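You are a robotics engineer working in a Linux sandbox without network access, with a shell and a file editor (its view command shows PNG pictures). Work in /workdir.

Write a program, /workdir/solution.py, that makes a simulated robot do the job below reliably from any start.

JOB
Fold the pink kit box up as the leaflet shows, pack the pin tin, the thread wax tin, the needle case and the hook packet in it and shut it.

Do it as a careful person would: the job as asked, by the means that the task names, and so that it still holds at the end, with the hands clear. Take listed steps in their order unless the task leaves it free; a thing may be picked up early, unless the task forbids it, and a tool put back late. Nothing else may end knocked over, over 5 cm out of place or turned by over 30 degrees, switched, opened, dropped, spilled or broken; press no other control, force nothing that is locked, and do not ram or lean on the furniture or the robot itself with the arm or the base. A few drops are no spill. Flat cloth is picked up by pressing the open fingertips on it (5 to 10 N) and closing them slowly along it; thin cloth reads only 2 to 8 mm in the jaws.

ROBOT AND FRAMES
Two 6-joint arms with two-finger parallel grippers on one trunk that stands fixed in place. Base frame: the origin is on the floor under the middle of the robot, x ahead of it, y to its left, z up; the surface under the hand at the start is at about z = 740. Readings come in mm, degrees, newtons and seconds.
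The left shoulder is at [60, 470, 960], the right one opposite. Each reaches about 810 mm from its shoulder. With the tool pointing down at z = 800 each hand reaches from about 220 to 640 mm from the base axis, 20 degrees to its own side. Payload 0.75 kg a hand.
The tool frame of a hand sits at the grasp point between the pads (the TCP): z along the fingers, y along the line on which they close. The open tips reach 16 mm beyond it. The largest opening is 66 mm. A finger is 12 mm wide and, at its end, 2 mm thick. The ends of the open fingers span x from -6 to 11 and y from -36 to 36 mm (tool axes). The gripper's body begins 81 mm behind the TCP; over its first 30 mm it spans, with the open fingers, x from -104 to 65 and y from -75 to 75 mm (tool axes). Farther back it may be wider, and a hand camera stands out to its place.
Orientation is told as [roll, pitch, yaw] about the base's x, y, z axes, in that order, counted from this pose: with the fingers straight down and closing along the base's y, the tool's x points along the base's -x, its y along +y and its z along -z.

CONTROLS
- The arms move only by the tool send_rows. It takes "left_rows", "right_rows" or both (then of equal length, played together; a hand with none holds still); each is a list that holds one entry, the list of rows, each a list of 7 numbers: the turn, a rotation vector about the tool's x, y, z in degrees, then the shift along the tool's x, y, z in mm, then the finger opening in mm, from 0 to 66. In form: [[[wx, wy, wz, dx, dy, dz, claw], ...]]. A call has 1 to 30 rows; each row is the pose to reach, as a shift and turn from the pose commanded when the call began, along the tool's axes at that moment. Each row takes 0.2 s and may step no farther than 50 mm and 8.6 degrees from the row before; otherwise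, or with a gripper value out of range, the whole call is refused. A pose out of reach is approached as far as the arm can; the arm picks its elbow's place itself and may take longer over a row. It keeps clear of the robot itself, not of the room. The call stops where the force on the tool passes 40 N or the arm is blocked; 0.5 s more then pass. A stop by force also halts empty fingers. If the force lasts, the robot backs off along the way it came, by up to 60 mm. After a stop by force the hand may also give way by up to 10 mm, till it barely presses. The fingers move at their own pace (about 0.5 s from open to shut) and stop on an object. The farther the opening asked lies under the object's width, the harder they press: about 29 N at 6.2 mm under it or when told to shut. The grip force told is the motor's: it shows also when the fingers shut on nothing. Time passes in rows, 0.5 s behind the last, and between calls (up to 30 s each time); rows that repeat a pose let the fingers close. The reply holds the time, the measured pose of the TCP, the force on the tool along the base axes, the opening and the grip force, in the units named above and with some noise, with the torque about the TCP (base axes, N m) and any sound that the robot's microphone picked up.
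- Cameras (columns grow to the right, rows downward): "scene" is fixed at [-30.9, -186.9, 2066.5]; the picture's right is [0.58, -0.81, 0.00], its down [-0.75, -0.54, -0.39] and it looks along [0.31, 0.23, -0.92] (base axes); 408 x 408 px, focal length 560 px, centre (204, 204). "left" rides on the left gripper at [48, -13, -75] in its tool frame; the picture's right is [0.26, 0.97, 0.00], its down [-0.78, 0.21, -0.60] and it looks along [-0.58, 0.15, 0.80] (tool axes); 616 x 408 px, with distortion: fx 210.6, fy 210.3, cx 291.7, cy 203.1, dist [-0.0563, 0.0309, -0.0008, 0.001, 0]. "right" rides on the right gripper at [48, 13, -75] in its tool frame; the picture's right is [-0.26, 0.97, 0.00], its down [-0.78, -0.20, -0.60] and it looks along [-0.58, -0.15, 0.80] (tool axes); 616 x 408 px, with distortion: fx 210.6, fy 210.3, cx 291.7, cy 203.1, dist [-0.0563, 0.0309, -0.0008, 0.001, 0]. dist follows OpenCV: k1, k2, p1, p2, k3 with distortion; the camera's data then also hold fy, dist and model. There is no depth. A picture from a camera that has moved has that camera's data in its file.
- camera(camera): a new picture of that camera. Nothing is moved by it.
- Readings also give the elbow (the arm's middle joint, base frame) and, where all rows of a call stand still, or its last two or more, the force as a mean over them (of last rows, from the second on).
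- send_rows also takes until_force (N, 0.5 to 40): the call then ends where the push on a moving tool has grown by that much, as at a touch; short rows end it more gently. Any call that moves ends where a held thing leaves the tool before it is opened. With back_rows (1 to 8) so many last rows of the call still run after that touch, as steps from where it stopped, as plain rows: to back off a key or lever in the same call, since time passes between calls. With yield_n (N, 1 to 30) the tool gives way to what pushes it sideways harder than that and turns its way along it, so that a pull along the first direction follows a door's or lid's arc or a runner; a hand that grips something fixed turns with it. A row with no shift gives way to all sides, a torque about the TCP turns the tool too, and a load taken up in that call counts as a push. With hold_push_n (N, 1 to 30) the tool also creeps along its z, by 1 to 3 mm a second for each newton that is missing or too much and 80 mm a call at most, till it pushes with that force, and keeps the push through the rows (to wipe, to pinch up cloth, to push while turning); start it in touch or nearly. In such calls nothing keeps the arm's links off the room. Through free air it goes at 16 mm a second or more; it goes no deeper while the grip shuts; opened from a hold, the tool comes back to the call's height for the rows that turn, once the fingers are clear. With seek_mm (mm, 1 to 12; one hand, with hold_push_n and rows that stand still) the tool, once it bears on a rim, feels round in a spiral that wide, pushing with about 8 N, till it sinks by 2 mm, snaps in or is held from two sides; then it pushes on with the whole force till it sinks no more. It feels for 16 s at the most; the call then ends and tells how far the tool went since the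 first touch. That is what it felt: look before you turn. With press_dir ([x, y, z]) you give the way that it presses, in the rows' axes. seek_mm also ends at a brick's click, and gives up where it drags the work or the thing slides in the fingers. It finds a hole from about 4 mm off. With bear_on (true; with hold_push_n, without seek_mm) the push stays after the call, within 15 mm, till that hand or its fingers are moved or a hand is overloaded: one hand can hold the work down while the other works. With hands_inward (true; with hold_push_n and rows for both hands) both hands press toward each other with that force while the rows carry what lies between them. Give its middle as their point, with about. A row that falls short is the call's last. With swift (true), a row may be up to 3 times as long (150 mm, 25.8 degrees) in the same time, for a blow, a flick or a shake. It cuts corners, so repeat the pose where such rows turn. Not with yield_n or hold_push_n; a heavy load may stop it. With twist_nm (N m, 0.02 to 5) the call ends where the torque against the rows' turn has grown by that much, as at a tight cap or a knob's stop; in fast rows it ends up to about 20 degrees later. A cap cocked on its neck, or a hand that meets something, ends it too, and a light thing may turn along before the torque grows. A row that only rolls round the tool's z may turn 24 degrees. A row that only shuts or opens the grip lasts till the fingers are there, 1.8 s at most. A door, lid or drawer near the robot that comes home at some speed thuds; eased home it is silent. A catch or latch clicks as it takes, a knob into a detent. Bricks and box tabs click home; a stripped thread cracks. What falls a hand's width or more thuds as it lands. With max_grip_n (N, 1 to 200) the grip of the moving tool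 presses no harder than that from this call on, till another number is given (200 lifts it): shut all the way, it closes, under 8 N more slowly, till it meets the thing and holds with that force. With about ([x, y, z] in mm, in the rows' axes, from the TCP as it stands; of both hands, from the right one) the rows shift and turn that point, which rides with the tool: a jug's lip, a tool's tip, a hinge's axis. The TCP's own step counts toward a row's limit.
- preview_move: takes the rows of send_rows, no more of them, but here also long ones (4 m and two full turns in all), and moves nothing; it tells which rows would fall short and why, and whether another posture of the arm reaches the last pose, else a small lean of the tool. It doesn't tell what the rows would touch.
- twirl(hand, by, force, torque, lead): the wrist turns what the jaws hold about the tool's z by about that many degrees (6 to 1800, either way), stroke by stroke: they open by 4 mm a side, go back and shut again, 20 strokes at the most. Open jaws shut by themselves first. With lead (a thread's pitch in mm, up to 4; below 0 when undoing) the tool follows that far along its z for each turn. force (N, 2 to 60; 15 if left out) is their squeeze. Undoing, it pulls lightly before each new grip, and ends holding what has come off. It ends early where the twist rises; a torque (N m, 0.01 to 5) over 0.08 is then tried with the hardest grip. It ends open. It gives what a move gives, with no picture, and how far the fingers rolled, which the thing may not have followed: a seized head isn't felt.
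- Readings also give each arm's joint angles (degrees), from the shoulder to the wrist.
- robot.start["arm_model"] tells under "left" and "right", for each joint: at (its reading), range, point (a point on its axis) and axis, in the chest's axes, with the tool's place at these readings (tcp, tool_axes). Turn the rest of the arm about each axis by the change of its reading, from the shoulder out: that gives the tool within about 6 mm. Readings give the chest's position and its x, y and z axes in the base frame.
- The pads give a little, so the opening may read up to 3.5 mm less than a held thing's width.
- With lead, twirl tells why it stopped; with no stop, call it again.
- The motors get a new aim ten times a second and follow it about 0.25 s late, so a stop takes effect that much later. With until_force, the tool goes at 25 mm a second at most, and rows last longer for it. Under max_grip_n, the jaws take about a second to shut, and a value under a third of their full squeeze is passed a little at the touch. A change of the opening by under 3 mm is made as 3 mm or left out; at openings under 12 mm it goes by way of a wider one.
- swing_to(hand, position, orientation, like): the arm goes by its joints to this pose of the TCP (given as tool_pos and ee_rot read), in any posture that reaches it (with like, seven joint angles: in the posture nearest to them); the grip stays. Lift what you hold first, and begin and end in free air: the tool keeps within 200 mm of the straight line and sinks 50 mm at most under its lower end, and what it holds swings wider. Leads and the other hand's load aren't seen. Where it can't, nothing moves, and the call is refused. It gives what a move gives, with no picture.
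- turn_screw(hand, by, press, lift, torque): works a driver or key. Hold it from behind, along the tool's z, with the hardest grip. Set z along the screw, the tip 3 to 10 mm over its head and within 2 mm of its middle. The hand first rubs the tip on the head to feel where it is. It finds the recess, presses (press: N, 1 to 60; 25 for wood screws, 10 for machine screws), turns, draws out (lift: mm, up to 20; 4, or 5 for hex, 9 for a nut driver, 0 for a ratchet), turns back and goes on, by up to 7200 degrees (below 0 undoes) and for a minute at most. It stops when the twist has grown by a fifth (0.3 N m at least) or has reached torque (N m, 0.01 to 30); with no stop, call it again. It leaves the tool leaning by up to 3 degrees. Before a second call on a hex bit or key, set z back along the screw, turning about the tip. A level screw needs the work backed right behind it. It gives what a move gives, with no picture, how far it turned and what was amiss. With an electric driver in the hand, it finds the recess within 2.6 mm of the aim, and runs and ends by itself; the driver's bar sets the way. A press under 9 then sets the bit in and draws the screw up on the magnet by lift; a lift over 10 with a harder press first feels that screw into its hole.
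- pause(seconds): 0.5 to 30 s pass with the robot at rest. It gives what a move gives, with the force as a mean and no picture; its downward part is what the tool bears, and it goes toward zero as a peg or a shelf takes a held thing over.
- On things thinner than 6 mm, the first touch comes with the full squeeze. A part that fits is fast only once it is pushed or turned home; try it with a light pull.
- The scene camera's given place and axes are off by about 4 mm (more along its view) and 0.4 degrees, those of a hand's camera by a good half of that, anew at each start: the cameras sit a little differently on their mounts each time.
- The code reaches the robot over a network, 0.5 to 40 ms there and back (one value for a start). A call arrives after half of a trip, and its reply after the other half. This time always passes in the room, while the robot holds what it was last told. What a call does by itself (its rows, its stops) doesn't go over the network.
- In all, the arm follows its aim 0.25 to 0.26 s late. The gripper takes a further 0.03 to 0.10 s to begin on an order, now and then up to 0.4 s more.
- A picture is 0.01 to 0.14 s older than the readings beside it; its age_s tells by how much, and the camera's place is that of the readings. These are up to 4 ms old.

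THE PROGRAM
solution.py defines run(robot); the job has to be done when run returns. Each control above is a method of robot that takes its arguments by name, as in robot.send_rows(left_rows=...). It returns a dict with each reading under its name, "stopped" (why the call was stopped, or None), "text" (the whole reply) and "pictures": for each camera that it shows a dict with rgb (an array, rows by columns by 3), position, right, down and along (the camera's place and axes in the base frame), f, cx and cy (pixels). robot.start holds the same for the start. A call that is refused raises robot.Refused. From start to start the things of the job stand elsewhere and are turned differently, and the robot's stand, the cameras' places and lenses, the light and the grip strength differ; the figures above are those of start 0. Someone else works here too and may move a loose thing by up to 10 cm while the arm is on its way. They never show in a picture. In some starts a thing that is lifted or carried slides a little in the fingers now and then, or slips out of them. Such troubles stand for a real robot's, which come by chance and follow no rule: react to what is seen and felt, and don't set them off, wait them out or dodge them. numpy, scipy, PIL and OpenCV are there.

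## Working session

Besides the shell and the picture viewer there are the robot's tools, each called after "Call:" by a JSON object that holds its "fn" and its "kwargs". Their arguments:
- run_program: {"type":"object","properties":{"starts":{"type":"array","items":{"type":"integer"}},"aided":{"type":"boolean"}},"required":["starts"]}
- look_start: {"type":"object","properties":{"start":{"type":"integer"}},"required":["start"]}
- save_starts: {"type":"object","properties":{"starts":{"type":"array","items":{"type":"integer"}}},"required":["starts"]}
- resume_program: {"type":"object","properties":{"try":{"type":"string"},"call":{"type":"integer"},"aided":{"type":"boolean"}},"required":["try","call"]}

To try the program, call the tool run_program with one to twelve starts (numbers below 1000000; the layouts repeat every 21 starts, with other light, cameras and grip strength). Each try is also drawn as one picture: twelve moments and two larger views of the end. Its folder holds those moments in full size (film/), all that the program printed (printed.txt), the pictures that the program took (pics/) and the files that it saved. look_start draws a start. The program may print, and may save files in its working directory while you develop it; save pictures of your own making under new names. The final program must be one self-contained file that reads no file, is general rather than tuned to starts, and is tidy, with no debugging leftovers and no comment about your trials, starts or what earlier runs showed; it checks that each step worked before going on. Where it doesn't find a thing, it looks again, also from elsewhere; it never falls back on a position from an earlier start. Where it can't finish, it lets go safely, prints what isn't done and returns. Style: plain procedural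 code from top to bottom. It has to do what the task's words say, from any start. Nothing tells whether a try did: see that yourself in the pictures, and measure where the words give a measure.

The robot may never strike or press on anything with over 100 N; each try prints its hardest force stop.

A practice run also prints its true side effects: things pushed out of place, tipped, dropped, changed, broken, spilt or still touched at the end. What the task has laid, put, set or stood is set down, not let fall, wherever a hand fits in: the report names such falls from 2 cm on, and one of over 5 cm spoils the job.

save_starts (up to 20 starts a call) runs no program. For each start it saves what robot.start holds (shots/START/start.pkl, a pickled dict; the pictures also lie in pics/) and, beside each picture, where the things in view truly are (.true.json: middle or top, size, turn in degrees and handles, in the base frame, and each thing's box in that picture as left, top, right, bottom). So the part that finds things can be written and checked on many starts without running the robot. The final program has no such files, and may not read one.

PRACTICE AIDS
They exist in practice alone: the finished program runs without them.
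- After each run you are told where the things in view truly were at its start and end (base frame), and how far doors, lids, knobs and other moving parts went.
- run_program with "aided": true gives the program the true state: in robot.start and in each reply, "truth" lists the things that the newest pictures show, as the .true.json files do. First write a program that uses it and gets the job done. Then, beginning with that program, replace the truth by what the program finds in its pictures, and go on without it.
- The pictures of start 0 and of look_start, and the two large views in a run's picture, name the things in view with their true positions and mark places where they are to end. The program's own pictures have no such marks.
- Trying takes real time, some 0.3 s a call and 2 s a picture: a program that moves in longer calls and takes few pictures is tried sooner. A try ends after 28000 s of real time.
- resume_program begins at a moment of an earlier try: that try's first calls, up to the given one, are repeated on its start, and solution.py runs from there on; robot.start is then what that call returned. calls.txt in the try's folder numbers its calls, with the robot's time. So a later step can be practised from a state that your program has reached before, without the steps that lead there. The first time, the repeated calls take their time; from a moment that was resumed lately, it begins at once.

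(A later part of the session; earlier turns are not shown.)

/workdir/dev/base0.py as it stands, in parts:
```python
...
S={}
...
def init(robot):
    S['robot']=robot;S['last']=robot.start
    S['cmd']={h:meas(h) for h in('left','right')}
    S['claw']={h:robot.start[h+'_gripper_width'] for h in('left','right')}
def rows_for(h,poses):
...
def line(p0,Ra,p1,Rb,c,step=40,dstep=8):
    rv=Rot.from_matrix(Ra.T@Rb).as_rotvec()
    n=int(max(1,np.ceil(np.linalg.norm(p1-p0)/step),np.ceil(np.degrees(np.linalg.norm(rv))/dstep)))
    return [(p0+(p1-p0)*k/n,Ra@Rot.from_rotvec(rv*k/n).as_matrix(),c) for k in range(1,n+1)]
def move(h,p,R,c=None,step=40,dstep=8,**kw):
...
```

View /workdir/view/a.png

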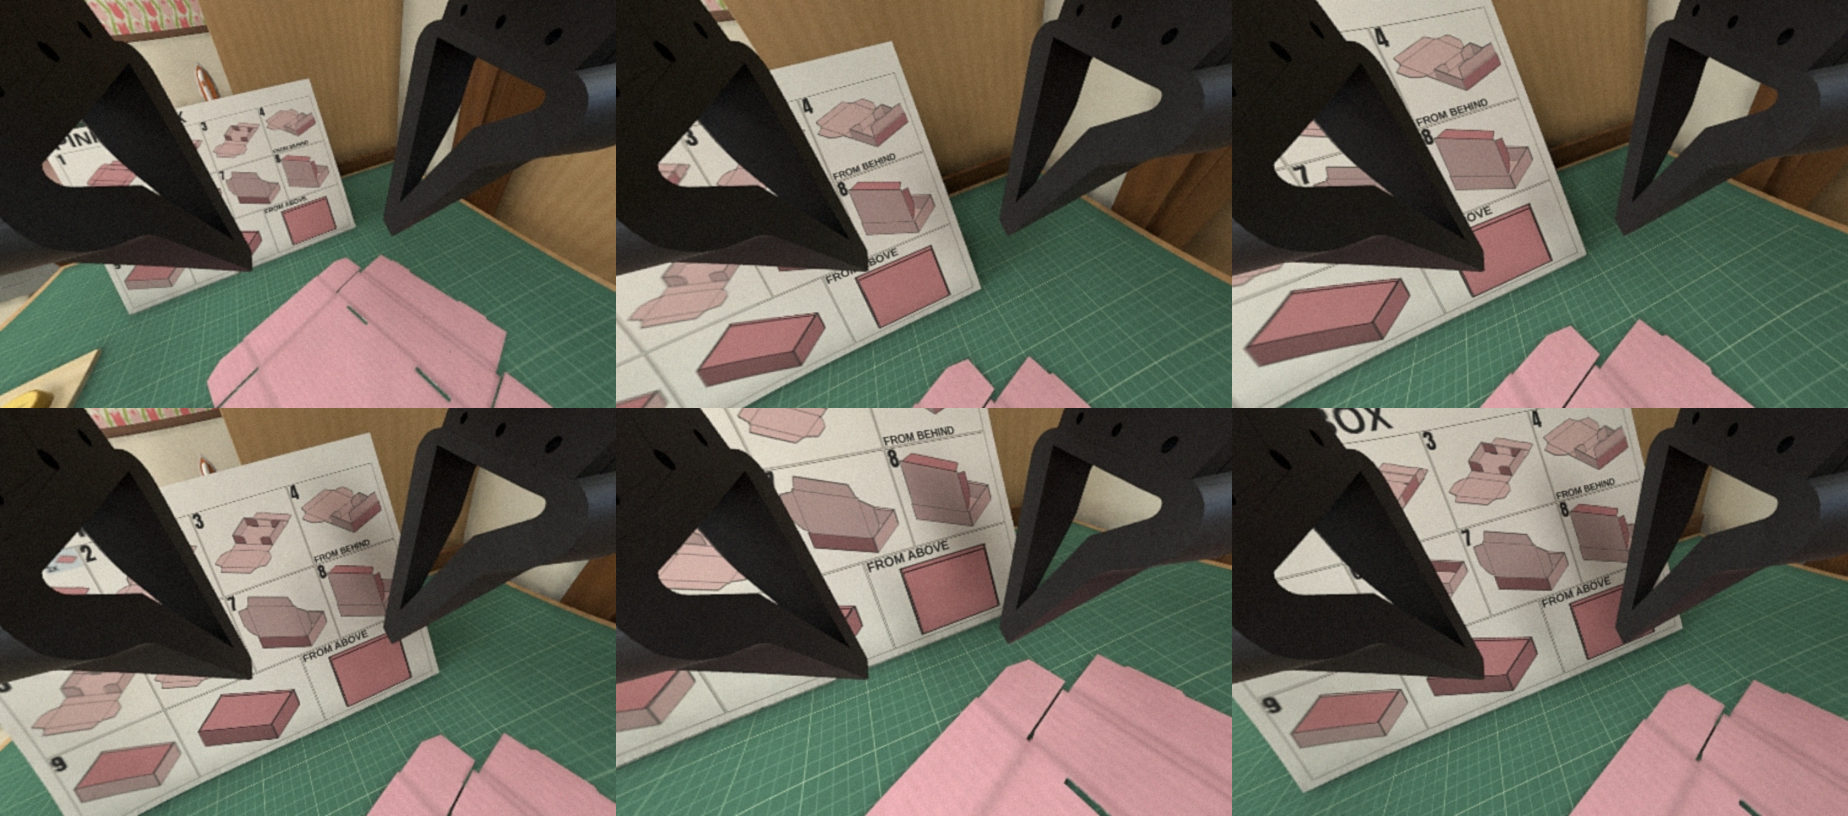

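```bash
cd /workdir; cat > dev/kin.py <<'E'
import numpy as np
from scipy.spatial.transform import Rotation as Rot
R0=np.diag([-1.,1,-1])
def rpy2R(a): return Rot.from_euler('xyz',a,degrees=True).as_matrix()@R0
def fk_model(m,q):
    p=np.array(m['tcp'],float);R=np.array(m['tool_axes']).T
    for j in range(6,-1,-1):
        a=np.array(m['axis'][j])
        if not a.any(): continue
        Q=Rot.from_rotvec(a/np.linalg.norm(a)*np.radians(q[j]-m['at'][j])).as_matrix();c=np.array(m['point'][j])
        p=c+Q@(p-c);R=Q@R
    return p,R
if __name__=='__main__':
    import pickle
    np.set_printoptions(precision=3,suppress=True)
    for i in (0,5):
      s=pickle.load(open(f'shots/{i}/start.pkl','rb'))
      for h in('left','right'):
        m=s['arm_model'][h]
        print(h,*fk_model(m,[0]*7))
        for j in range(7):
            mm=dict(m,tcp=m['point'][j],tool_axes=[m['axis'][j]]*3)
            q=[0]*j+list(m['at'][j:]);p,R=fk_model(mm,q);print(j,p,R[:,0])
    P=pickle.load(open(f'shots/0/start.pkl','rb'))['pictures']['scene']
    def hit(u,v,z):
        d=P['along']+P['right']*(u/3-P['cx'])/P['f']+P['down']*(v/3-P['cy'])/P['f'];return P['position']+d*(z-P['position'][2])/d[2]
    for u,v in((678,400),(1093,650),(196,620),(625,130),(920,1150),(480,340),(630,418),(480,630),(326,541)): print(u,v,hit(u,v,740))
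    for z in (900,950,1000): print(hit(797,97,z))
E
python3 dev/kin.py
```

```text
left [119.563 469.984 799.755] [[ 1.     0.001 -0.001]
 [-0.001  1.    -0.   ]
 [ 0.001  0.     1.   ]]
0 [ 60. 470. -48.] [ 0.  0. -1.]
1 [ 60. 470.   0.] [-0.  1.  0.]
2 [ 60. 470.   0.] [0. 0. 0.]
3 [119.574 469.999 300.023] [-0.  1.  0.]
4 [119.606 469.995 500.037] [-0. -0. -1.]
5 [119.621 469.994 600.044] [-0.  1. -0.]
6 [119.64  469.955 704.75 ] [ 0.  0. -1.]
right [ 119.523 -469.935  799.731] [[ 1.    -0.001 -0.001]
 [ 0.001  1.    -0.   ]
 [ 0.001 -0.     1.   ]]
0 [  60.  -470.   -48.1] [0. 0. 1.]
1 [  60. -470.    0.] [-0.  1.  0.]
2 [  60. -470.    0.] [0. 0. 0.]
3 [ 119.55  -470.017  300.058] [-0.  1.  0.]
4 [ 119.566 -469.962  499.995] [-0. -0.  1.]
5 [ 119.585 -470.023  600.009] [0. 1. 0.]
6 [ 119.62  -469.982  704.721] [-0. -0.  1.]
left [119.595 470.034 799.771] [[ 1.     0.001 -0.001]
 [-0.001  1.     0.   ]
 [ 0.001 -0.     1.   ]]
0 [ 60. 470. -48.] [ 0.  0. -1.]
1 [ 60. 470.  -0.] [0. 1. 0.]
2 [ 60. 470.  -0.] [0. 0. 0.]
3 [119.558 469.971 300.026] [0. 1. 0.]
4 [119.557 469.987 500.013] [-0.  0. -1.]
5 [119.612 469.964 600.065] [0. 1. 0.]
6 [119.68  470.031 704.769] [-0. -0. -1.]
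right [ 119.55  -470.014  799.695] [[ 1.    -0.001 -0.001]
 [ 0.001  1.    -0.   ]
 [ 0.001  0.     1.   ]]
0 [  60.  -470.   -48.1] [0. 0. 1.]
1 [  60. -470.    0.] [-0.  1.  0.]
2 [  60. -470.    0.] [0. 0. 0.]
3 [ 119.576 -470.005  299.932] [-0.  1.  0.]
4 [ 119.575 -470.014  499.965] [0. 0. 1.]
5 [ 119.623 -470.018  599.972] [-0.  1. -0.]
6 [ 119.64  -469.986  704.684] [ 0. -0.  1.]
678 400 [624.671 209.697 740.   ]
1093 650 [ 630.321 -214.427  740.   ]
196 620 [208.226 421.49  740.   ]
625 130 [841.574 422.981 740.   ]
920 1150 [ 198.944 -307.983  740.   ]
480 340 [570.585 393.314 740.   ]
630 418 [584.309 234.199 740.   ]
480 630 [342.18  218.846 740.   ]
326 541 [330.553 378.65  740.   ]
[851.433 249.138 900.   ]
[813.613 230.448 950.   ]
[ 775.794  211.758 1000.   ]
```

```bash
cd /workdir; cat >> dev/base0.py <<'E'
SH={'left':np.array([60.,470,960]),'right':np.array([60.,-470,960])}
def Ry(a): c,s=np.cos(a),np.sin(a);return np.array([[c,0,s],[0,1,0],[-s,0,c]])
def Rz(a): c,s=np.cos(a),np.sin(a);return np.array([[c,-s,0],[s,c,0],[0,0,1]])
def ik(h,p,R):
    w=np.array(p)-199.7*R[:,2]-SH[h];a=np.arctan2(w[1],w[0]);r=np.hypot(w[0],w[1]);d=np.linalg.norm(w)
    L1,L2,o=305.85,300.,np.arctan2(59.55,300)
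    if d>=L1+L2: return None
    e=np.arccos((d*d-L1*L1-L2*L2)/(2*L1*L2));q4=e+o
    q2=np.arctan2(r,w[2])-np.arctan2(L2*np.sin(e),L1+L2*np.cos(e))-o
    M=(Rz(a)@Ry(q2+q4)).T@R
    q6=np.arccos(np.clip(M[2,2],-1,1));q5=np.arctan2(M[1,2],M[0,2]);q7=np.arctan2(M[2,1],-M[2,0])
    s=1 if h=='right' else -1
    return np.degrees([s*a,q2,0,q4,s*q5,q6,s*q7])
E
cat dev/base0.py > solution.py; cat >> solution.py <<'E'
def run(robot):
    init(robot)
    up=np.array([.545,0,.84]);n=np.array([-.84,0,.545])
    for h,ys in(('right',(-110,-20)),('left',(140,60))):
      for y in ys:
        for s in (120,200,270):
            p=np.array([627,y,740])+s*up+70*n
            for pitch in (-45,-50,-55,-60):
                R=rpy2R([0,pitch,25 if h=='right' else -25]);q=ik(h,p,R)
                if q is not None and q[3]>25:
                    print(q);move(h,p,R);robot.camera(camera=h);break
      move(h,[350,-300 if h=='right' else 300,1000],rpy2R([0,0,0]))
E
```

```text
(no output)
```

Call:
{"fn": "run_program", "kwargs": {"starts": [9]}}

```text
start 9: the program crashed; ended at 0 s after 1 calls; force stops 0; side effects: none; picture: runs/003_start9/film.png
truly, at the start (base frame, mm): pink kit box middle [448.0, -71.0, 741.0], turned 0.0 degrees; pin tin middle [528.0, 374.0, 757.0], turned -88.0 degrees; pink kit box inside top [448.0, -69.0, 743.0], turned 0.0 degrees; thread wax tin middle [532.0, 294.0, 757.0], turned -88.0 degrees; needle case middle [455.0, 331.0, 757.0], turned -84.0 degrees; hook packet middle [382.0, 328.0, 757.0], turned -93.0 degrees; notions board middle [460.0, 331.0, 744.0], turned -88.0 degrees; pink kit box left side middle [328.0, -71.0, 741.0], turned to 0.0 degrees (shut 90.0, open 0.0); pink kit box left back ear middle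 [328.0, 25.0, 741.0], turned to 0.0 degrees (shut 90.0, open 0.0); pink kit box lid flap middle [449.0, 201.0, 741.0], turned to 0.0 degrees (shut 90.0, open 0.0); pink kit box left lid wing middle [339.0, 119.0, 741.0], turned to 0.0 degrees (shut 90.0, open 0.0); pink kit box left front ear middle [328.0, -168.0, 741.0], turned to -0.0 degrees (shut 90.0, open 0.0); pink kit box back wall middle [449.0, 25.0, 741.0], turned to -0.0 degrees (shut 90.0, open 0.0); pink kit box lid middle [449.0, 115.0, 741.0], turned to 0.0 degrees (shut 90.0, open 0.0); pink kit box front wall middle [448.0, -167.0, 741.0], turned to -0.0 degrees (shut 90.0, open 0.0); pink kit box wall top middle [448.0, -194.0, 741.0], turned to -0.0 degrees (shut 90.0, open 0.0)
truly, at the end (base frame, mm): pink kit box middle [448.0, -71.0, 741.0], turned 0.0 degrees; pin tin middle [528.0, 374.0, 757.0], turned -88.0 degrees; pink kit box inside top [448.0, -69.0, 743.0], turned 0.0 degrees; thread wax tin middle [532.0, 294.0, 757.0], turned -88.0 degrees; needle case middle [455.0, 331.0, 757.0], turned -84.0 degrees; hook packet middle [382.0, 328.0, 757.0], turned -93.0 degrees; notions board middle [460.0, 331.0, 744.0], turned -88.0 degrees; pink kit box left side middle [328.0, -71.0, 741.0], turned to 0.0 degrees (shut 90.0, open 0.0); pink kit box left back ear middle [328.0, 25.0, 741.0], turned to 0.0 degrees (shut 90.0, open 0.0); pink kit box lid flap middle [449.0, 201.0, 741.0], turned to 0.0 degrees (shut 90.0, open 0.0); pink kit box left lid wing middle [339.0, 119.0, 741.0], turned to 0.0 degrees (shut 90.0, open 0.0); pink kit box left front ear middle [328.0, -168.0, 741.0], turned to -0.0 degrees (shut 90.0, open 0.0); pink kit box back wall middle [449.0, 25.0, 741.0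], turned to -0.0 degrees (shut 90.0, open 0.0); pink kit box lid middle [449.0, 115.0, 741.0], turned to 0.0 degrees (shut 90.0, open 0.0); pink kit box front wall middle [448.0, -167.0, 741.0], turned to -0.0 degrees (shut 90.0, open 0.0); pink kit box wall top middle [448.0, -194.0, 741.0], turned to -0.0 degrees (shut 90.0, open 0.0)
truly, parts that move: pink kit box left side turns from 90 (shut) to 0 (open) degrees: 0 at the start, 0 to 0 on the way, 0 at the end; pink kit box left back ear turns from 90 (shut) to 0 (open) degrees: 0 at the start, 0 to 0 on the way, 0 at the end; pink kit box lid flap turns from 90 (shut) to 0 (open) degrees: 0 at the start, 0 to 0 on the way, 0 at the end; pink kit box left lid wing turns from 90 (shut) to 0 (open) degrees: 0 at the start, 0 to 0 on the way, 0 at the end; pink kit box left front ear turns from 90 (shut) to 0 (open) degrees: -0 at the start, -0 to -0 on the way, -0 at the end; pink kit box back wall turns from 90 (shut) to 0 (open) degrees: -0 at the start, -0 to -0 on the way, -0 at the end; pink kit box lid turns from 90 (shut) to 0 (open) degrees: 0 at the start, 0 to 0 on the way, 0 at the end; pink kit box front wall turns from 90 (shut) to 0 (open) degrees: -0 at the start, -0 to -0 on the way, -0 at the end
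[ 34.   45.9   0.   64.8 -14.9  25.4  19.9]
Traceback (most recent call last):
  File "solution.py", line 54, in run
    print(q);move(h,p,R);robot.camera(camera=h);break
             ~~~~^^^^^^^
  File "solution.py", line 26, in move
    r=S['robot'].send_rows(**{h+'_rows':[[[float(v) for v in x] for x in rows_for(h,L[i:i+30])]]},**kw)
Refused: 66.1 is not a number from 0 to 66
```

```bash
cd /workdir; sed -i "s/S\['claw'\]={h:robot.start\[h+'_gripper_width'\]/S['claw']={h:min(66,max(0,robot.start[h+'_gripper_width']))/" dev/base0.py solution.py
```

```text
(no output)
```

Call:
{"fn": "run_program", "kwargs": {"starts": [9], "aided": true}}

```text
start 9: the program ran to its end; ended at 18 s after 22 calls; force stops 1, the hardest at 44 N; side effects: none; picture: runs/004_start9/film.png
truly, at the start (base frame, mm): pink kit box middle [448.0, -71.0, 741.0], turned 0.0 degrees; pin tin middle [528.0, 374.0, 757.0], turned -88.0 degrees; pink kit box inside top [448.0, -69.0, 743.0], turned 0.0 degrees; thread wax tin middle [532.0, 294.0, 757.0], turned -88.0 degrees; needle case middle [455.0, 331.0, 757.0], turned -84.0 degrees; hook packet middle [382.0, 328.0, 757.0], turned -93.0 degrees; notions board middle [460.0, 331.0, 744.0], turned -88.0 degrees; pink kit box left side middle [328.0, -71.0, 741.0], turned to 0.0 degrees (shut 90.0, open 0.0); pink kit box left back ear middle [328.0, 25.0, 741.0], turned to 0.0 degrees (shut 90.0, open 0.0); pink kit box lid flap middle [449.0, 201.0, 741.0], turned to 0.0 degrees (shut 90.0, open 0.0); pink kit box left lid wing middle [339.0, 119.0, 741.0], turned to 0.0 degrees (shut 90.0, open 0.0); pink kit box left front ear middle [328.0, -168.0, 741.0], turned to -0.0 degrees (shut 90.0,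 open 0.0); pink kit box back wall middle [449.0, 25.0, 741.0], turned to -0.0 degrees (shut 90.0, open 0.0); pink kit box lid middle [449.0, 115.0, 741.0], turned to 0.0 degrees (shut 90.0, open 0.0); pink kit box front wall middle [448.0, -167.0, 741.0], turned to -0.0 degrees (shut 90.0, open 0.0); pink kit box wall top middle [448.0, -194.0, 741.0], turned to -0.0 degrees (shut 90.0, open 0.0)
truly, at the end (base frame, mm): pink kit box middle [448.0, -71.0, 741.0], turned 0.0 degrees; pink kit box inside top [448.0, -69.0, 743.0], turned 0.0 degrees; thread wax tin middle [532.0, 294.0, 757.0], turned -88.0 degrees; needle case middle [455.0, 331.0, 757.0], turned -84.0 degrees; hook packet middle [382.0, 328.0, 757.0], turned -93.0 degrees; kit box leaflet middle [713.0, -19.0, 873.0], turned -88.0 degrees; pink kit box right side middle [569.0, -71.0, 741.0], turned to 0.0 degrees (shut 90.0, open 0.0); pink kit box right back ear middle [569.0, 24.0, 741.0], turned to 0.0 degrees (shut 90.0, open 0.0); pink kit box right front ear middle [569.0, -169.0, 741.0], turned to -0.0 degrees (shut 90.0, open 0.0); pink kit box right lid wing middle [559.0, 118.0, 741.0], turned to 0.0 degrees (shut 90.0, open 0.0); pink kit box back wall middle [449.0, 25.0, 741.0], turned to -0.0 degrees (shut 90.0, open 0.0); pink kit box front wall middle [448.0, -167.0, 741.0], turned to -0.0 degrees (shut 90.0, open 0.0); notions board middle [460.0, 331.0, 744.0], turned -88.0 degrees; pink kit box wall top middle [448.0, -194.0, 741.0], turned to -0.0 degrees (shut 90.0, open 0.0); pink kit box lid flap middle [449.0, 201.0, 741.0], turned to 0.0 degrees (shut 90.0, open 0.0); pink kit box inner wall middle [448.0, -221.0, 741.0], turned to 0.0 degrees (shut 90.0, open 0.0)
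truly, parts that move: pink kit box left side turns from 90 (shut) to 0 (open) degrees: 0 at the start, 0 to 0 on the way, 0 at the end; pink kit box left back ear turns from 90 (shut) to 0 (open) degrees: 0 at the start, 0 to 0 on the way, 0 at the end; pink kit box lid flap turns from 90 (shut) to 0 (open) degrees: 0 at the start, 0 to 0 on the way, 0 at the end; pink kit box left lid wing turns from 90 (shut) to 0 (open) degrees: 0 at the start, 0 to 0 on the way, 0 at the end; pink kit box left front ear turns from 90 (shut) to 0 (open) degrees: -0 at the start, -0 to -0 on the way, -0 at the end; pink kit box back wall turns from 90 (shut) to 0 (open) degrees: -0 at the start, -0 to -0 on the way, -0 at the end; pink kit box lid turns from 90 (shut) to 0 (open) degrees: 0 at the start, 0 to 0 on the way, 0 at the end; pink kit box front wall turns from 90 (shut) to 0 (open) degrees: -0 at the start, -0 to -0 on the way, -0 at the end
7.9, -0.5] q [41.2, 62.1, 0.0, 32.9, -16.3, 42.3, 24.2]
[ 39.3  63.5   0.   25.4 -22.5  33.9  26.3]
right cmd [677.2 -20.  946.1] [  0. -60.  25.] got [673.4, -19.3, 942.7] [1.4, -58.8, 23.7] F [-15.3, -14.0, 1.4] q [39.4, 63.0, 0.0, 26.4, -21.6, 34.5, 26.3]
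STOP time_s: 8.4
left_tool_pos: [425.9, 358.3, 1023.7]
left_ee_rot: [0.1, 0.6, 0.0]
left_contact_force: [-2.4, 1.2, -0.3]
left_moment: [0.03, -0.06, 0.04]
left_gripper_width: 66.1
left_grip_force: 0.0
left_joint angles: [16.9, 5.1, 0.0, 90.6, 0.1, 84.9, 16.9]
left_elbow: [142.0, 445.0, 1252.7]
right_tool_pos: [640.6, -48.5, 884.9]
right_ee_rot: [0.7, -48.3, 21.6]
right_contact_force: [-9.2, -9.0, 0.4]
right_moment: [-0.15, 0.23, -0.19]
right_gripper_width: 66.1
right_grip_force: 0.1
right_joint angles: [39.5, 55.2, 0.0, 47.2, -23.6, 32.8, 32.2]
right_elbow: [275.9, -292.2, 1082.0]
right joints allow a turn about the tool's z of: [140.0, -200.0]
chest position: [-0.1, -0.1, 960.1]
chest axes: [[1.0, 0.0, 0.0], [0.0, 1.0, 0.0], [0.0, 0.0, 1.0]]
stops so far: 1, the hardest at 44 N
stopped in row 3 (right hand): the force on the tool passed its limit at 44 N (the readings are from after the stop); the commanded pose is now the measured one
right cmd [ 350. -300. 1000.] [0. 0. 0.] got [640.6, -48.5, 884.9] [0.7, -48.3, 21.6] F [-9.2, -9.0, 0.4] q [39.5, 55.2, 0.0, 47.2, -23.6, 32.8, 32.2]
[ 31.2  42.5   0.   71.2 -11.9  21.9  15.5]
left cmd [633.6 140.  878.9] [  0. -45. -25.] got [634.6, 145.3, 879.8] [0.1, -44.4, -24.7] F [-11.9, 7.5, 2.7] q [30.8, 42.2, 0.0, 71.3, -11.5, 22.7, 15.0]
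[28.9 47.2  0.  49.  -4.4 38.9  6.2]
left cmd [677.2 140.  946.1] [  0. -45. -25.] got [676.5, 141.0, 948.0] [0.4, -45.0, -25.4] F [-17.2, 9.1, -2.1] q [28.9, 46.9, 0.0, 49.3, -4.6, 39.1, 6.0]
[27.2 51.1  0.  35.7 -2.9 38.4  3.6]
left cmd [ 715.4  140.  1004.9] [ -0. -55. -25.] got [715.3, 141.8, 1005.0] [0.6, -54.4, -25.6] F [-20.3, 10.3, -2.7] q [27.1, 51.2, 0.0, 35.0, -2.9, 39.4, 3.1]
[ 38.2  53.1   0.   50.8 -17.2  33.   24. ]
left cmd [633.6  60.  878.9] [  0. -45. -25.] got [638.8, 62.3, 883.4] [0.2, -45.5, -25.0] F [3.3, -2.8, 4.4] q [37.8, 53.3, 0.0, 49.8, -17.0, 33.3, 23.3]
[ 35.8  60.7   0.   25.5 -11.8  44.9  15.4]
left cmd [677.2  60.  946.1] [  0. -50. -25.] got [679.6, 60.7, 940.8] [0.8, -49.1, -25.5] F [-11.3, 7.9, 1.0] q [35.7, 64.4, 0.0, 18.7, -11.3, 48.9, 14.2]
left cmd [ 350.  300. 1000.] [0. 0. 0.] got [355.5, 298.2, 998.0] [0.6, -0.3, -0.4] F [9.4, -5.3, 0.7] q [30.6, -2.0, 0.0, 104.3, -0.7, 77.8, 30.3]
```

```bash
cd /workdir; python3 - <<'E'
import cv2, numpy as np,glob
fs=sorted(glob.glob('runs/004_start9/pics/*t.png'))[2:]
print(fs)
ims=[cv2.rotate(cv2.imread(f),cv2.ROTATE_180) for f in fs]
while len(ims)%3: ims.append(ims[0]*0)
cv2.imwrite('view/a.png',np.vstack([np.hstack(ims[i:i+3]) for i in range(0,len(ims),3)]))
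E
```

```text
['runs/004_start9/pics/002_right.png', 'runs/004_start9/pics/004_right.png', 'runs/004_start9/pics/006_right.png', 'runs/004_start9/pics/009_right.png', 'runs/004_start9/pics/011_right.png', 'runs/004_start9/pics/014_left.png', 'runs/004_start9/pics/017_left.png', 'runs/004_start9/pics/019_left.png', 'runs/004_start9/pics/021_left.png', 'runs/004_start9/pics/023_left.png']
```

View /workdir/view/a.png

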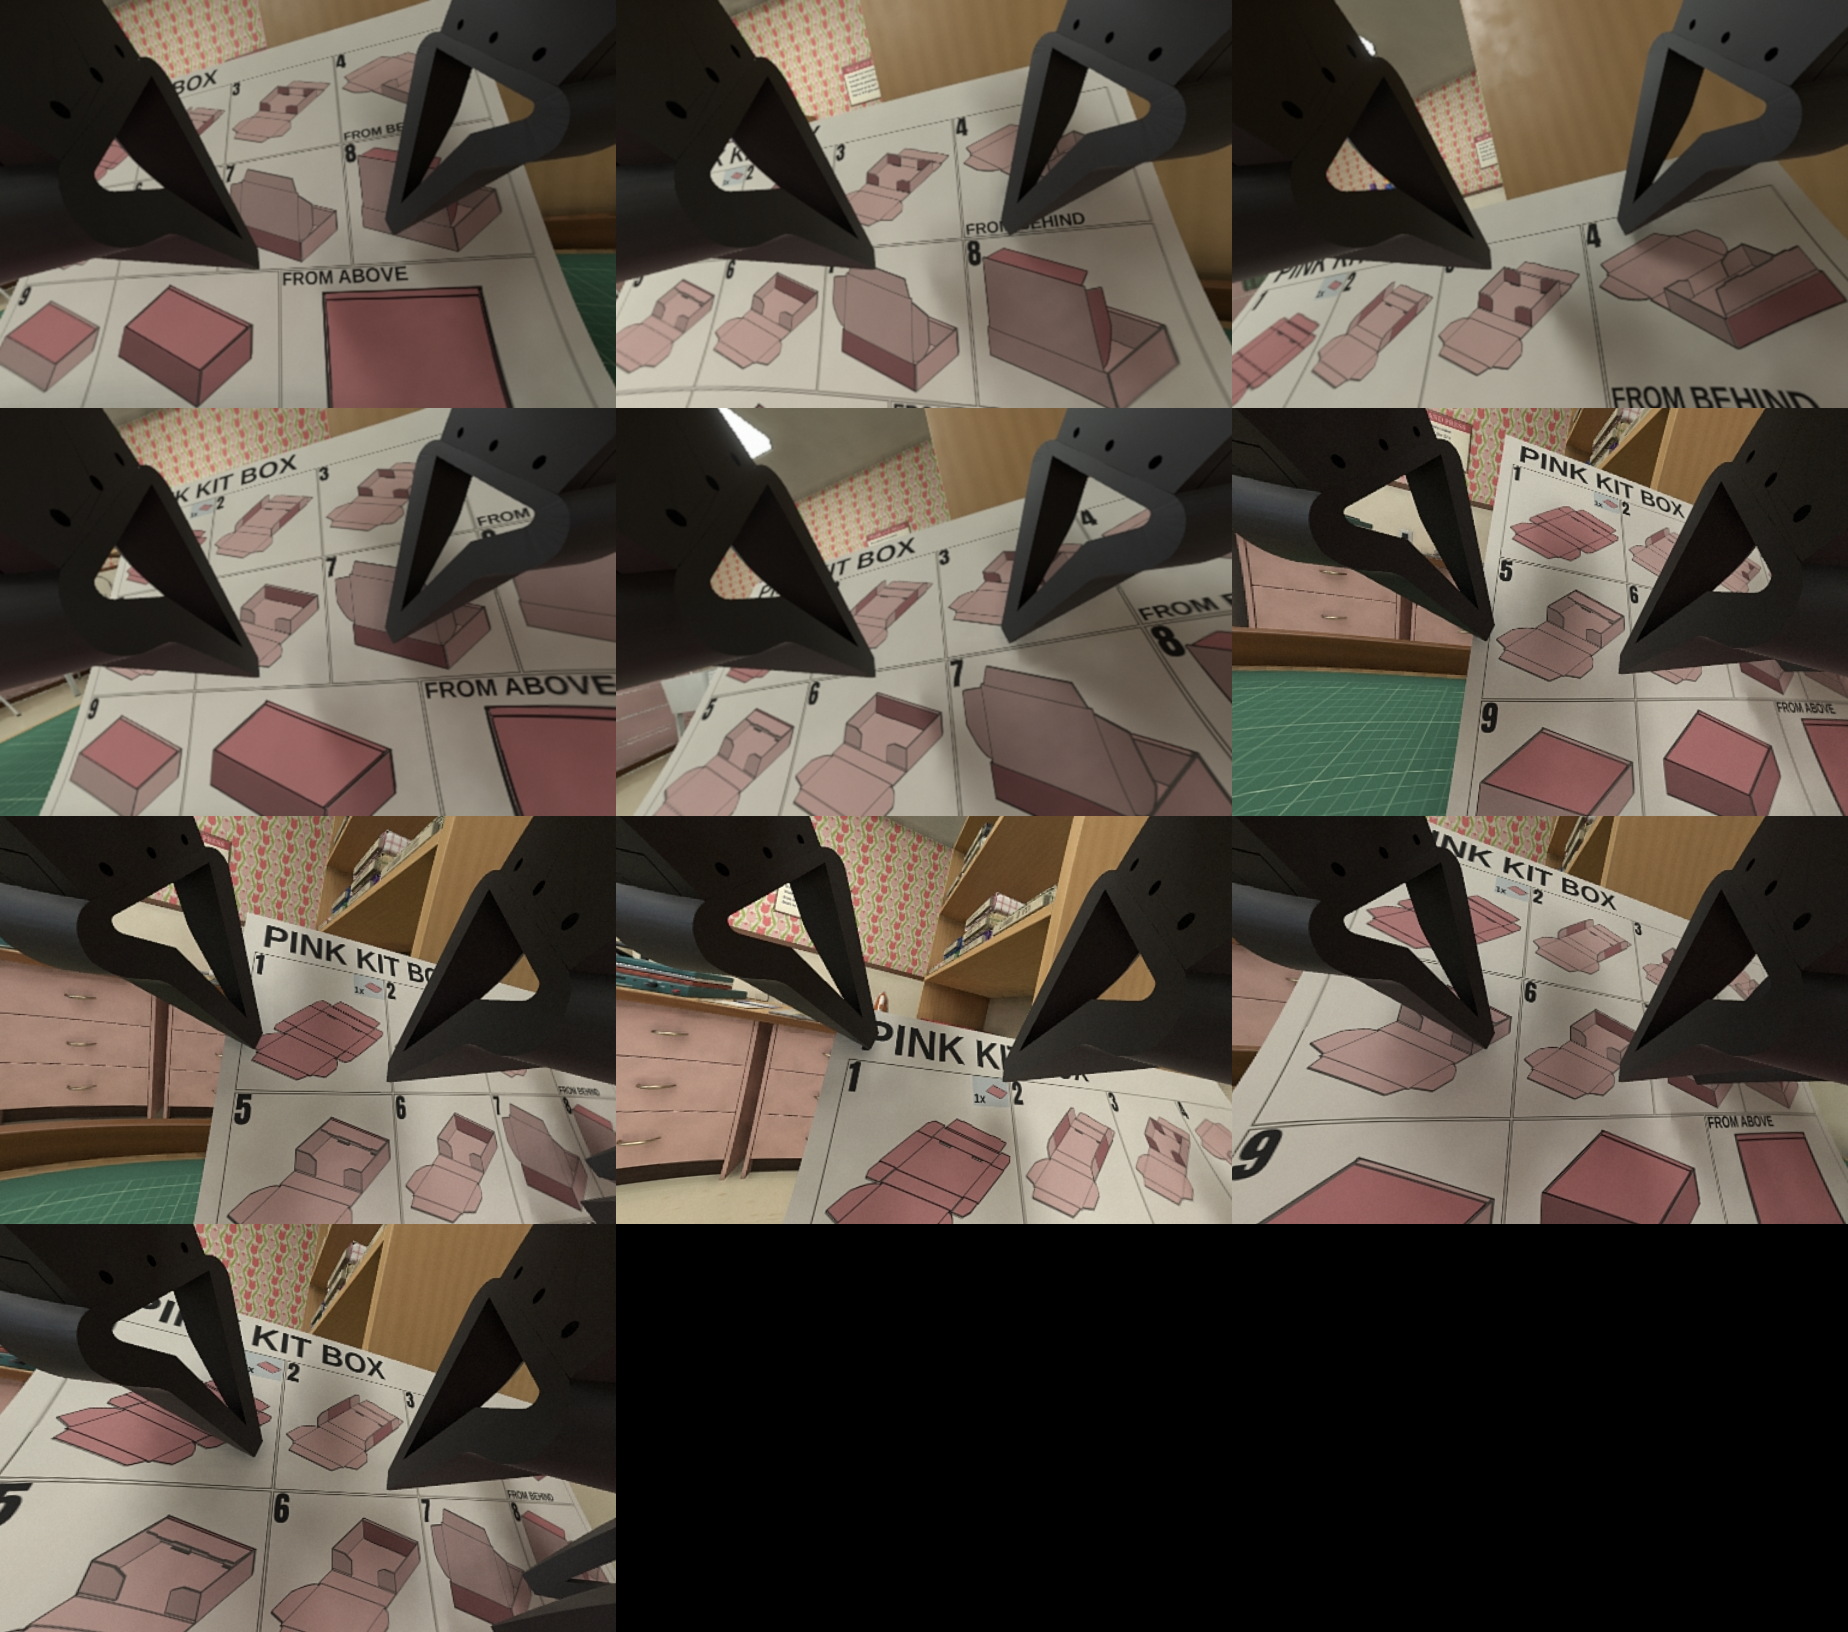

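```bash
cd /workdir; cat > dev/rect.py <<'E'
import cv2,numpy as np,json
def loadpic(f):
    P=json.load(open(f+'.json'));P={k:(np.array(v) if isinstance(v,list) else v) for k,v in P.items()}
    P['rgb']=cv2.imread(f+'.png')[...,::-1].copy();return P
def proj(P,X):
    d=X-P['position'];z=d@P['along'];x=d@P['right']/z;y=d@P['down']/z
    if 'dist' in P:
        k1,k2,p1,p2,k3=P['dist'];r=x*x+y*y;g=1+k1*r+k2*r*r
        x,y=x*g+2*p1*x*y+p2*(r+2*x*x),y*g+p1*(r+2*y*y)+2*p2*x*y
    return np.stack([np.where(z>1,P['cx']+P['f']*x,-1e4),P['cy']+P.get('fy',P['f'])*y],-1)
def rect(P,c,yaw,xr,yr,s,z=742.8):
    gx,gy=np.meshgrid(np.arange(xr[0],xr[1],1/s),np.arange(yr[1],yr[0],-1/s));a=np.radians(yaw)
    X=np.stack([c[0]+gx*np.cos(a)-gy*np.sin(a),c[1]+gx*np.sin(a)+gy*np.cos(a),gx*0+z],-1)
    uv=proj(P,X).astype(np.float32)
    return cv2.remap(P['rgb'],uv[...,0],uv[...,1],cv2.INTER_CUBIC)
E
python3 - <<'E'
import sys;sys.path.insert(0,'dev')
from rect import *
ims=[rect(loadpic('runs/002_start0/pics/'+f),[385,-100],22.3,(-170,170),(-200,320),1.6) for f in('026_scene','019_right','023_right')]
cv2.imwrite('view/a.png',np.hstack(ims)[...,::-1])
E
```

```text
(no output)
```

View /workdir/view/a.png

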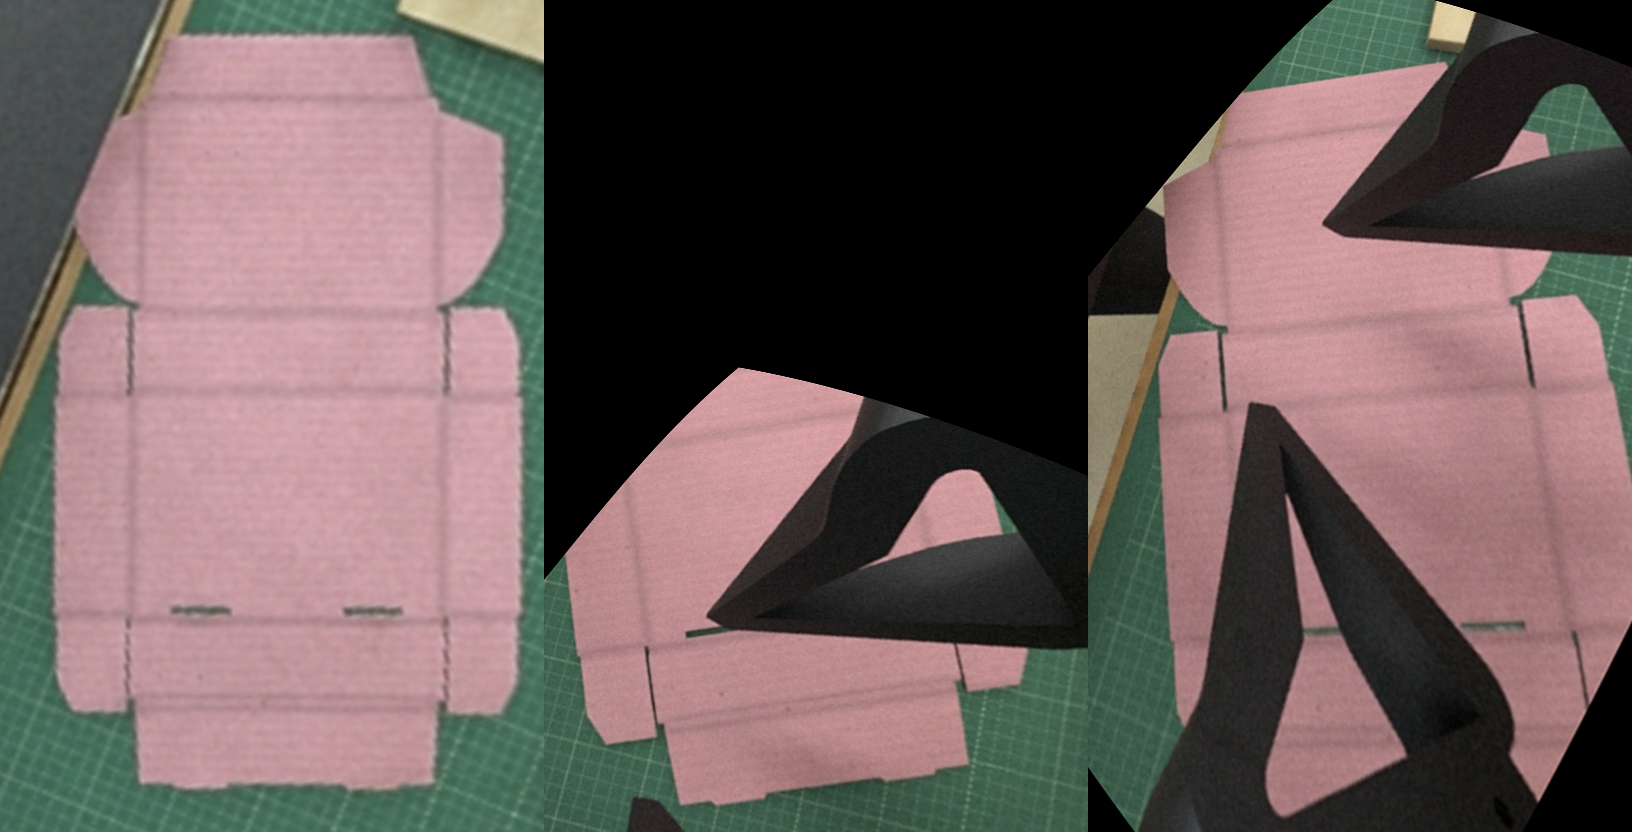

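```bash
cd /workdir; cat >> dev/base0.py <<'E'
def tool(zdir,xhint):
    z=np.array(zdir,float);z/=np.linalg.norm(z);x=np.array(xhint,float);x-=z*(x@z);x/=np.linalg.norm(x)
    return np.stack([x,np.cross(z,x),z],1)
def ok(h,p,R):
    q=ik(h,p,R)
    return q is not None and q[1]<66 and q[3]>25 and abs(q[4])<120 and 15<q[5]<122 and abs(q[6])<170
def path_ok(h,p,R): return all(ok(h,a,b) for a,b,c in line(*S['cmd'][h],np.array(p,float),R,0))
LOG=[]
def snap(h,tag=''):
    r=S['robot'].camera(camera=h);LOG.append(dict(h=h,tag=tag,pic=r['pictures'][h],truth=r.get('truth'),read={k:v for k,v in S['last'].items() if k not in('pictures','truth')},cmd=dict(S['cmd'])))
    return r
def dump(n='log.pkl'): pickle.dump(LOG,open(n,'wb'))
E
cat dev/base0.py > solution.py; cat >> solution.py <<'E'
def run(robot):
    init(robot)
    rng=np.random.default_rng(1)
    home={'left':[300,400,980],'right':[300,-400,980]}
    for h in('left','right'): move(h,home[h],rpy2R([0,0,0]))
    snap('scene')
    for h in('right','left'):
        n=0
        while n<22:
            s=1 if h=='left' else -1
            p=np.array([rng.uniform(300,500),rng.uniform(-200,30) if h=='right' else rng.uniform(-60,180),rng.uniform(800,930)])
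            R=rpy2R([-s*rng.uniform(-15,50),rng.uniform(-25,25),0])@Rz(np.radians(rng.uniform(-130,130)))
            cor=np.array([[x,y,z] for x in(-104,65) for y in(-75,75) for z in(-81,-130)])@R.T+p
            if cor[:,2].min()<800 or (cor[:,0]-.65*(cor[:,2]-740)).max()>590 or cor[:,0].min()<230 or not path_ok(h,p,R): continue
            c=p+R@[48,13*-s,-75];d=R@[-.35,0,.93];g=c+d*(742-c[2])/d[2]
            if d[2]>-.3 or not(330<g[0]<560 and -200<g[1]<200): continue
            move(h,p,R,c=rng.choice([0,30,66]));snap(h);n+=1
        move(h,[350,s*150,950],rpy2R([0,0,0]),66);move(h,home[h],rpy2R([0,0,0]))
    # one hand seen by the other
    move('left',[400,60,950],tool([0,-1,-.0],[0,0,-1]),66)
    move('right',[400,-200,1020],rpy2R([0,0,0]),66)
    move('right',[400,20,1040],tool([0,.5,-1],[0,-1,0]),66);snap('right','hand')
    move('left',[400,60,950],tool([0,-1,-.0],[0,0,-1]),0);snap('right','hand')
    move('left',[400,60,930],tool([0,-1,-.0],[-1,0,0]),0);snap('right','hand');snap('scene')
    for c in (0,20,40,66):
        move('left',[400,60,930],tool([0,-1,-.0],[-1,0,0]),c);move('left',*S['cmd']['left']);snap('left','open')
    dump()
E
```

```text
(no output)
```

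Call:
{"fn": "run_program", "kwargs": {"starts": [9], "aided": true}}

```text
start 9: the program ran to its end; ended at 145 s after 116 calls; force stops 0; side effects: none; picture: runs/005_start9/film.png
truly, at the start (base frame, mm): pink kit box middle [448.0, -71.0, 741.0], turned 0.0 degrees; pin tin middle [528.0, 374.0, 757.0], turned -88.0 degrees; pink kit box inside top [448.0, -69.0, 743.0], turned 0.0 degrees; thread wax tin middle [532.0, 294.0, 757.0], turned -88.0 degrees; needle case middle [455.0, 331.0, 757.0], turned -84.0 degrees; hook packet middle [382.0, 328.0, 757.0], turned -93.0 degrees; notions board middle [460.0, 331.0, 744.0], turned -88.0 degrees; pink kit box left side middle [328.0, -71.0, 741.0], turned to 0.0 degrees (shut 90.0, open 0.0); pink kit box left back ear middle [328.0, 25.0, 741.0], turned to 0.0 degrees (shut 90.0, open 0.0); pink kit box lid flap middle [449.0, 201.0, 741.0], turned to 0.0 degrees (shut 90.0, open 0.0); pink kit box left lid wing middle [339.0, 119.0, 741.0], turned to 0.0 degrees (shut 90.0, open 0.0); pink kit box left front ear middle [328.0, -168.0, 741.0], turned to -0.0 degrees (shut 90.0, open 0.0); pink kit box back wall middle [449.0, 25.0, 741.0], turned to -0.0 degrees (shut 90.0, open 0.0); pink kit box lid middle [449.0, 115.0, 741.0], turned to 0.0 degrees (shut 90.0, open 0.0); pink kit box front wall middle [448.0, -167.0, 741.0], turned to -0.0 degrees (shut 90.0, open 0.0); pink kit box wall top middle [448.0, -194.0, 741.0], turned to -0.0 degrees (shut 90.0, open 0.0)
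truly, at the end (base frame, mm): pink kit box middle [448.0, -71.0, 741.0], turned 0.0 degrees; pin tin middle [528.0, 374.0, 757.0], turned -88.0 degrees; pink kit box inside top [448.0, -69.0, 743.0], turned 0.0 degrees; thread wax tin middle [532.0, 294.0, 757.0], turned -88.0 degrees; needle case middle [455.0, 331.0, 757.0], turned -84.0 degrees; hook packet middle [382.0, 328.0, 757.0], turned -93.0 degrees; pink kit box back wall middle [449.0, 25.0, 741.0], turned to -0.0 degrees (shut 90.0, open 0.0); pink kit box lid middle [449.0, 115.0, 741.0], turned to 0.0 degrees (shut 90.0, open 0.0); pink kit box left lid wing middle [339.0, 119.0, 741.0], turned to 0.0 degrees (shut 90.0, open 0.0); pink kit box left back ear middle [328.0, 25.0, 741.0], turned to 0.0 degrees (shut 90.0, open 0.0); pink kit box lid flap middle [449.0, 201.0, 741.0], turned to 0.0 degrees (shut 90.0, open 0.0); pink kit box right lid wing middle [559.0, 118.0, 741.0], turned to 0.0 degrees (shut 90.0, open 0.0); pink kit box left side middle [328.0, -71.0, 741.0], turned to 0.0 degrees (shut 90.0, open 0.0); pink kit box right back ear middle [569.0, 24.0, 741.0], turned to 0.0 degrees (shut 90.0, open 0.0); pink kit box right side middle [569.0, -71.0, 741.0], turned to 0.0 degrees (shut 90.0, open 0.0); pink kit box front wall middle [448.0, -167.0, 741.0], turned to -0.0 degrees (shut 90.0, open 0.0)
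truly, parts that move: pink kit box left side turns from 90 (shut) to 0 (open) degrees: 0 at the start, 0 to 0 on the way, 0 at the end; pink kit box left back ear turns from 90 (shut) to 0 (open) degrees: 0 at the start, 0 to 0 on the way, 0 at the end; pink kit box lid flap turns from 90 (shut) to 0 (open) degrees: 0 at the start, 0 to 0 on the way, 0 at the end; pink kit box left lid wing turns from 90 (shut) to 0 (open) degrees: 0 at the start, 0 to 0 on the way, 0 at the end; pink kit box left front ear turns from 90 (shut) to 0 (open) degrees: -0 at the start, -0 to -0 on the way, -0 at the end; pink kit box back wall turns from 90 (shut) to 0 (open) degrees: -0 at the start, -0 to -0 on the way, -0 at the end; pink kit box lid turns from 90 (shut) to 0 (open) degrees: 0 at the start, 0 to 0 on the way, 0 at the end; pink kit box front wall turns from 90 (shut) to 0 (open) degrees: -0 at the start, -0 to -0 on the way, -0 at the end
, 0.1] F [8.6, -3.7, -0.1] q [17.0, -17.6, 0.0, 124.0, -0.3, 73.6, 17.1]
solution.py:75: UserWarning: Gimbal lock detected. Setting third angle to zero since it is not possible to uniquely determine all angles.
  move('left',[400,60,950],tool([0,-1,-.0],[0,0,-1]),66)
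left cmd [400.  60. 950.] [-90. -90.   0.] got [400.3, 63.5, 951.5] [-12.1, -89.1, -77.3] F [-7.1, 4.6, 3.1] q [31.5, 31.1, 0.0, 109.5, 115.3, 69.6, -144.9]
right cmd [ 400. -200. 1020.] [0. 0. 0.] got [398.2, -201.9, 1023.8] [0.7, 0.0, -0.1] F [-10.0, -7.5, -5.7] q [38.1, 14.0, 0.0, 78.6, 0.6, 87.1, 38.1]
right cmd [ 400.   20. 1040.] [  0.  -26.6  90. ] got [400.6, 19.0, 1045.8] [-0.2, -26.9, 89.7] F [-13.8, -16.5, -8.5] q [49.6, 37.6, 0.0, 40.3, 17.0, 81.2, -39.6]
solution.py:78: UserWarning: Gimbal lock detected. Setting third angle to zero since it is not possible to uniquely determine all angles.
  move('left',[400,60,950],tool([0,-1,-.0],[0,0,-1]),0);snap('right','hand')
left cmd [400.  60. 950.] [-90. -90.   0.] got [400.1, 61.3, 951.7] [51.2, -89.3, -141.0] F [-2.6, 1.8, 0.8] q [31.6, 31.5, 0.0, 109.0, 115.3, 70.0, -145.5]
left cmd [400.  60. 930.] [-90.   0.   0.] got [399.7, 60.9, 930.9] [-89.4, -0.7, -0.1] F [-6.7, 3.6, 3.8] q [31.6, 34.6, 0.0, 108.5, 115.8, 71.3, -58.1]
left cmd [400.  60. 930.] [-90.   0.   0.] got [399.8, 60.9, 930.9] [-89.4, -0.6, -0.1] F [-6.4, 2.8, 3.6] q [31.6, 34.7, 0.0, 108.5, 115.8, 71.3, -58.0]
left cmd [400.  60. 930.] [-90.   0.   0.] got [399.9, 60.8, 931.0] [-89.5, -0.6, -0.1] F [-4.4, 2.5, 4.2] q [31.6, 34.7, 0.0, 108.5, 115.8, 71.3, -58.0]
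left cmd [400.  60. 930.] [-90.   0.   0.] got [399.9, 60.8, 931.0] [-89.5, -0.6, -0.1] F [-0.3, 0.3, 0.2] q [31.6, 34.7, 0.0, 108.5, 115.8, 71.3, -58.0]
left cmd [400.  60. 930.] [-90.   0.   0.] got [399.9, 60.8, 931.0] [-89.5, -0.6, -0.1] F [-0.3, -0.9, -0.4] q [31.6, 34.7, 0.0, 108.5, 115.8, 71.3, -58.0]
left cmd [400.  60. 930.] [-90.   0.   0.] got [399.9, 60.7, 931.0] [-89.5, -0.6, -0.1] F [0.3, 0.6, 0.6] q [31.6, 34.7, 0.0, 108.5, 115.8, 71.3, -58.0]
left cmd [400.  60. 930.] [-90.   0.   0.] got [399.9, 60.7, 931.0] [-89.5, -0.6, -0.1] F [-0.8, -0.5, 0.9] q [31.6, 34.7, 0.0, 108.5, 115.8, 71.3, -58.0]
left cmd [400.  60. 930.] [-90.   0.   0.] got [399.9, 60.7, 931.0] [-89.5, -0.6, -0.1] F [-0.9, 1.2, 0.7] q [31.6, 34.7, 0.0, 108.5, 115.8, 71.3, -58.0]
left cmd [400.  60. 930.] [-90.   0.   0.] got [399.8, 60.7, 931.0] [-89.5, -0.6, -0.1] F [-0.7, 0.0, 0.9] q [31.6, 34.7, 0.0, 108.5, 115.8, 71.3, -58.0]
```

```bash
cd /workdir; ls runs/005_start9; python3 - <<'E'
import cv2, numpy as np,pickle
L=pickle.load(open('runs/005_start9/log.pkl','rb'))
ims=[l['pic']['rgb'][...,::-1] for l in L if l['tag'] in('hand',)]+[l['pic']['rgb'][...,::-1] for l in L if l['tag'] in('open',)][:3]
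cv2.imwrite('view/a.png',np.vstack([np.hstack(ims[i:i+3]) for i in range(0,len(ims),3)]))
print(L[5]['truth'][:2] if isinstance(L[5]['truth'],list) else L[5]['truth'])
E
```

```text
calls.txt
film
film.png
log.pkl
pics
printed.txt
solution.py
[{'name': 'pink kit box', 'centre': [448.0, -71.0, 741.0], 'size': [193.0, 143.0, 3.0], 'yaw': 0.0, 'tilt': 0, 'foot_top_z': [740.0, 743.0]}, {'name': 'pin tin', 'centre': [528.0, 374.0, 757.0], 'size': [50.0, 49.0, 18.0], 'yaw': -88.0, 'tilt': 0, 'foot_top_z': [748.0, 766.0]}]
```

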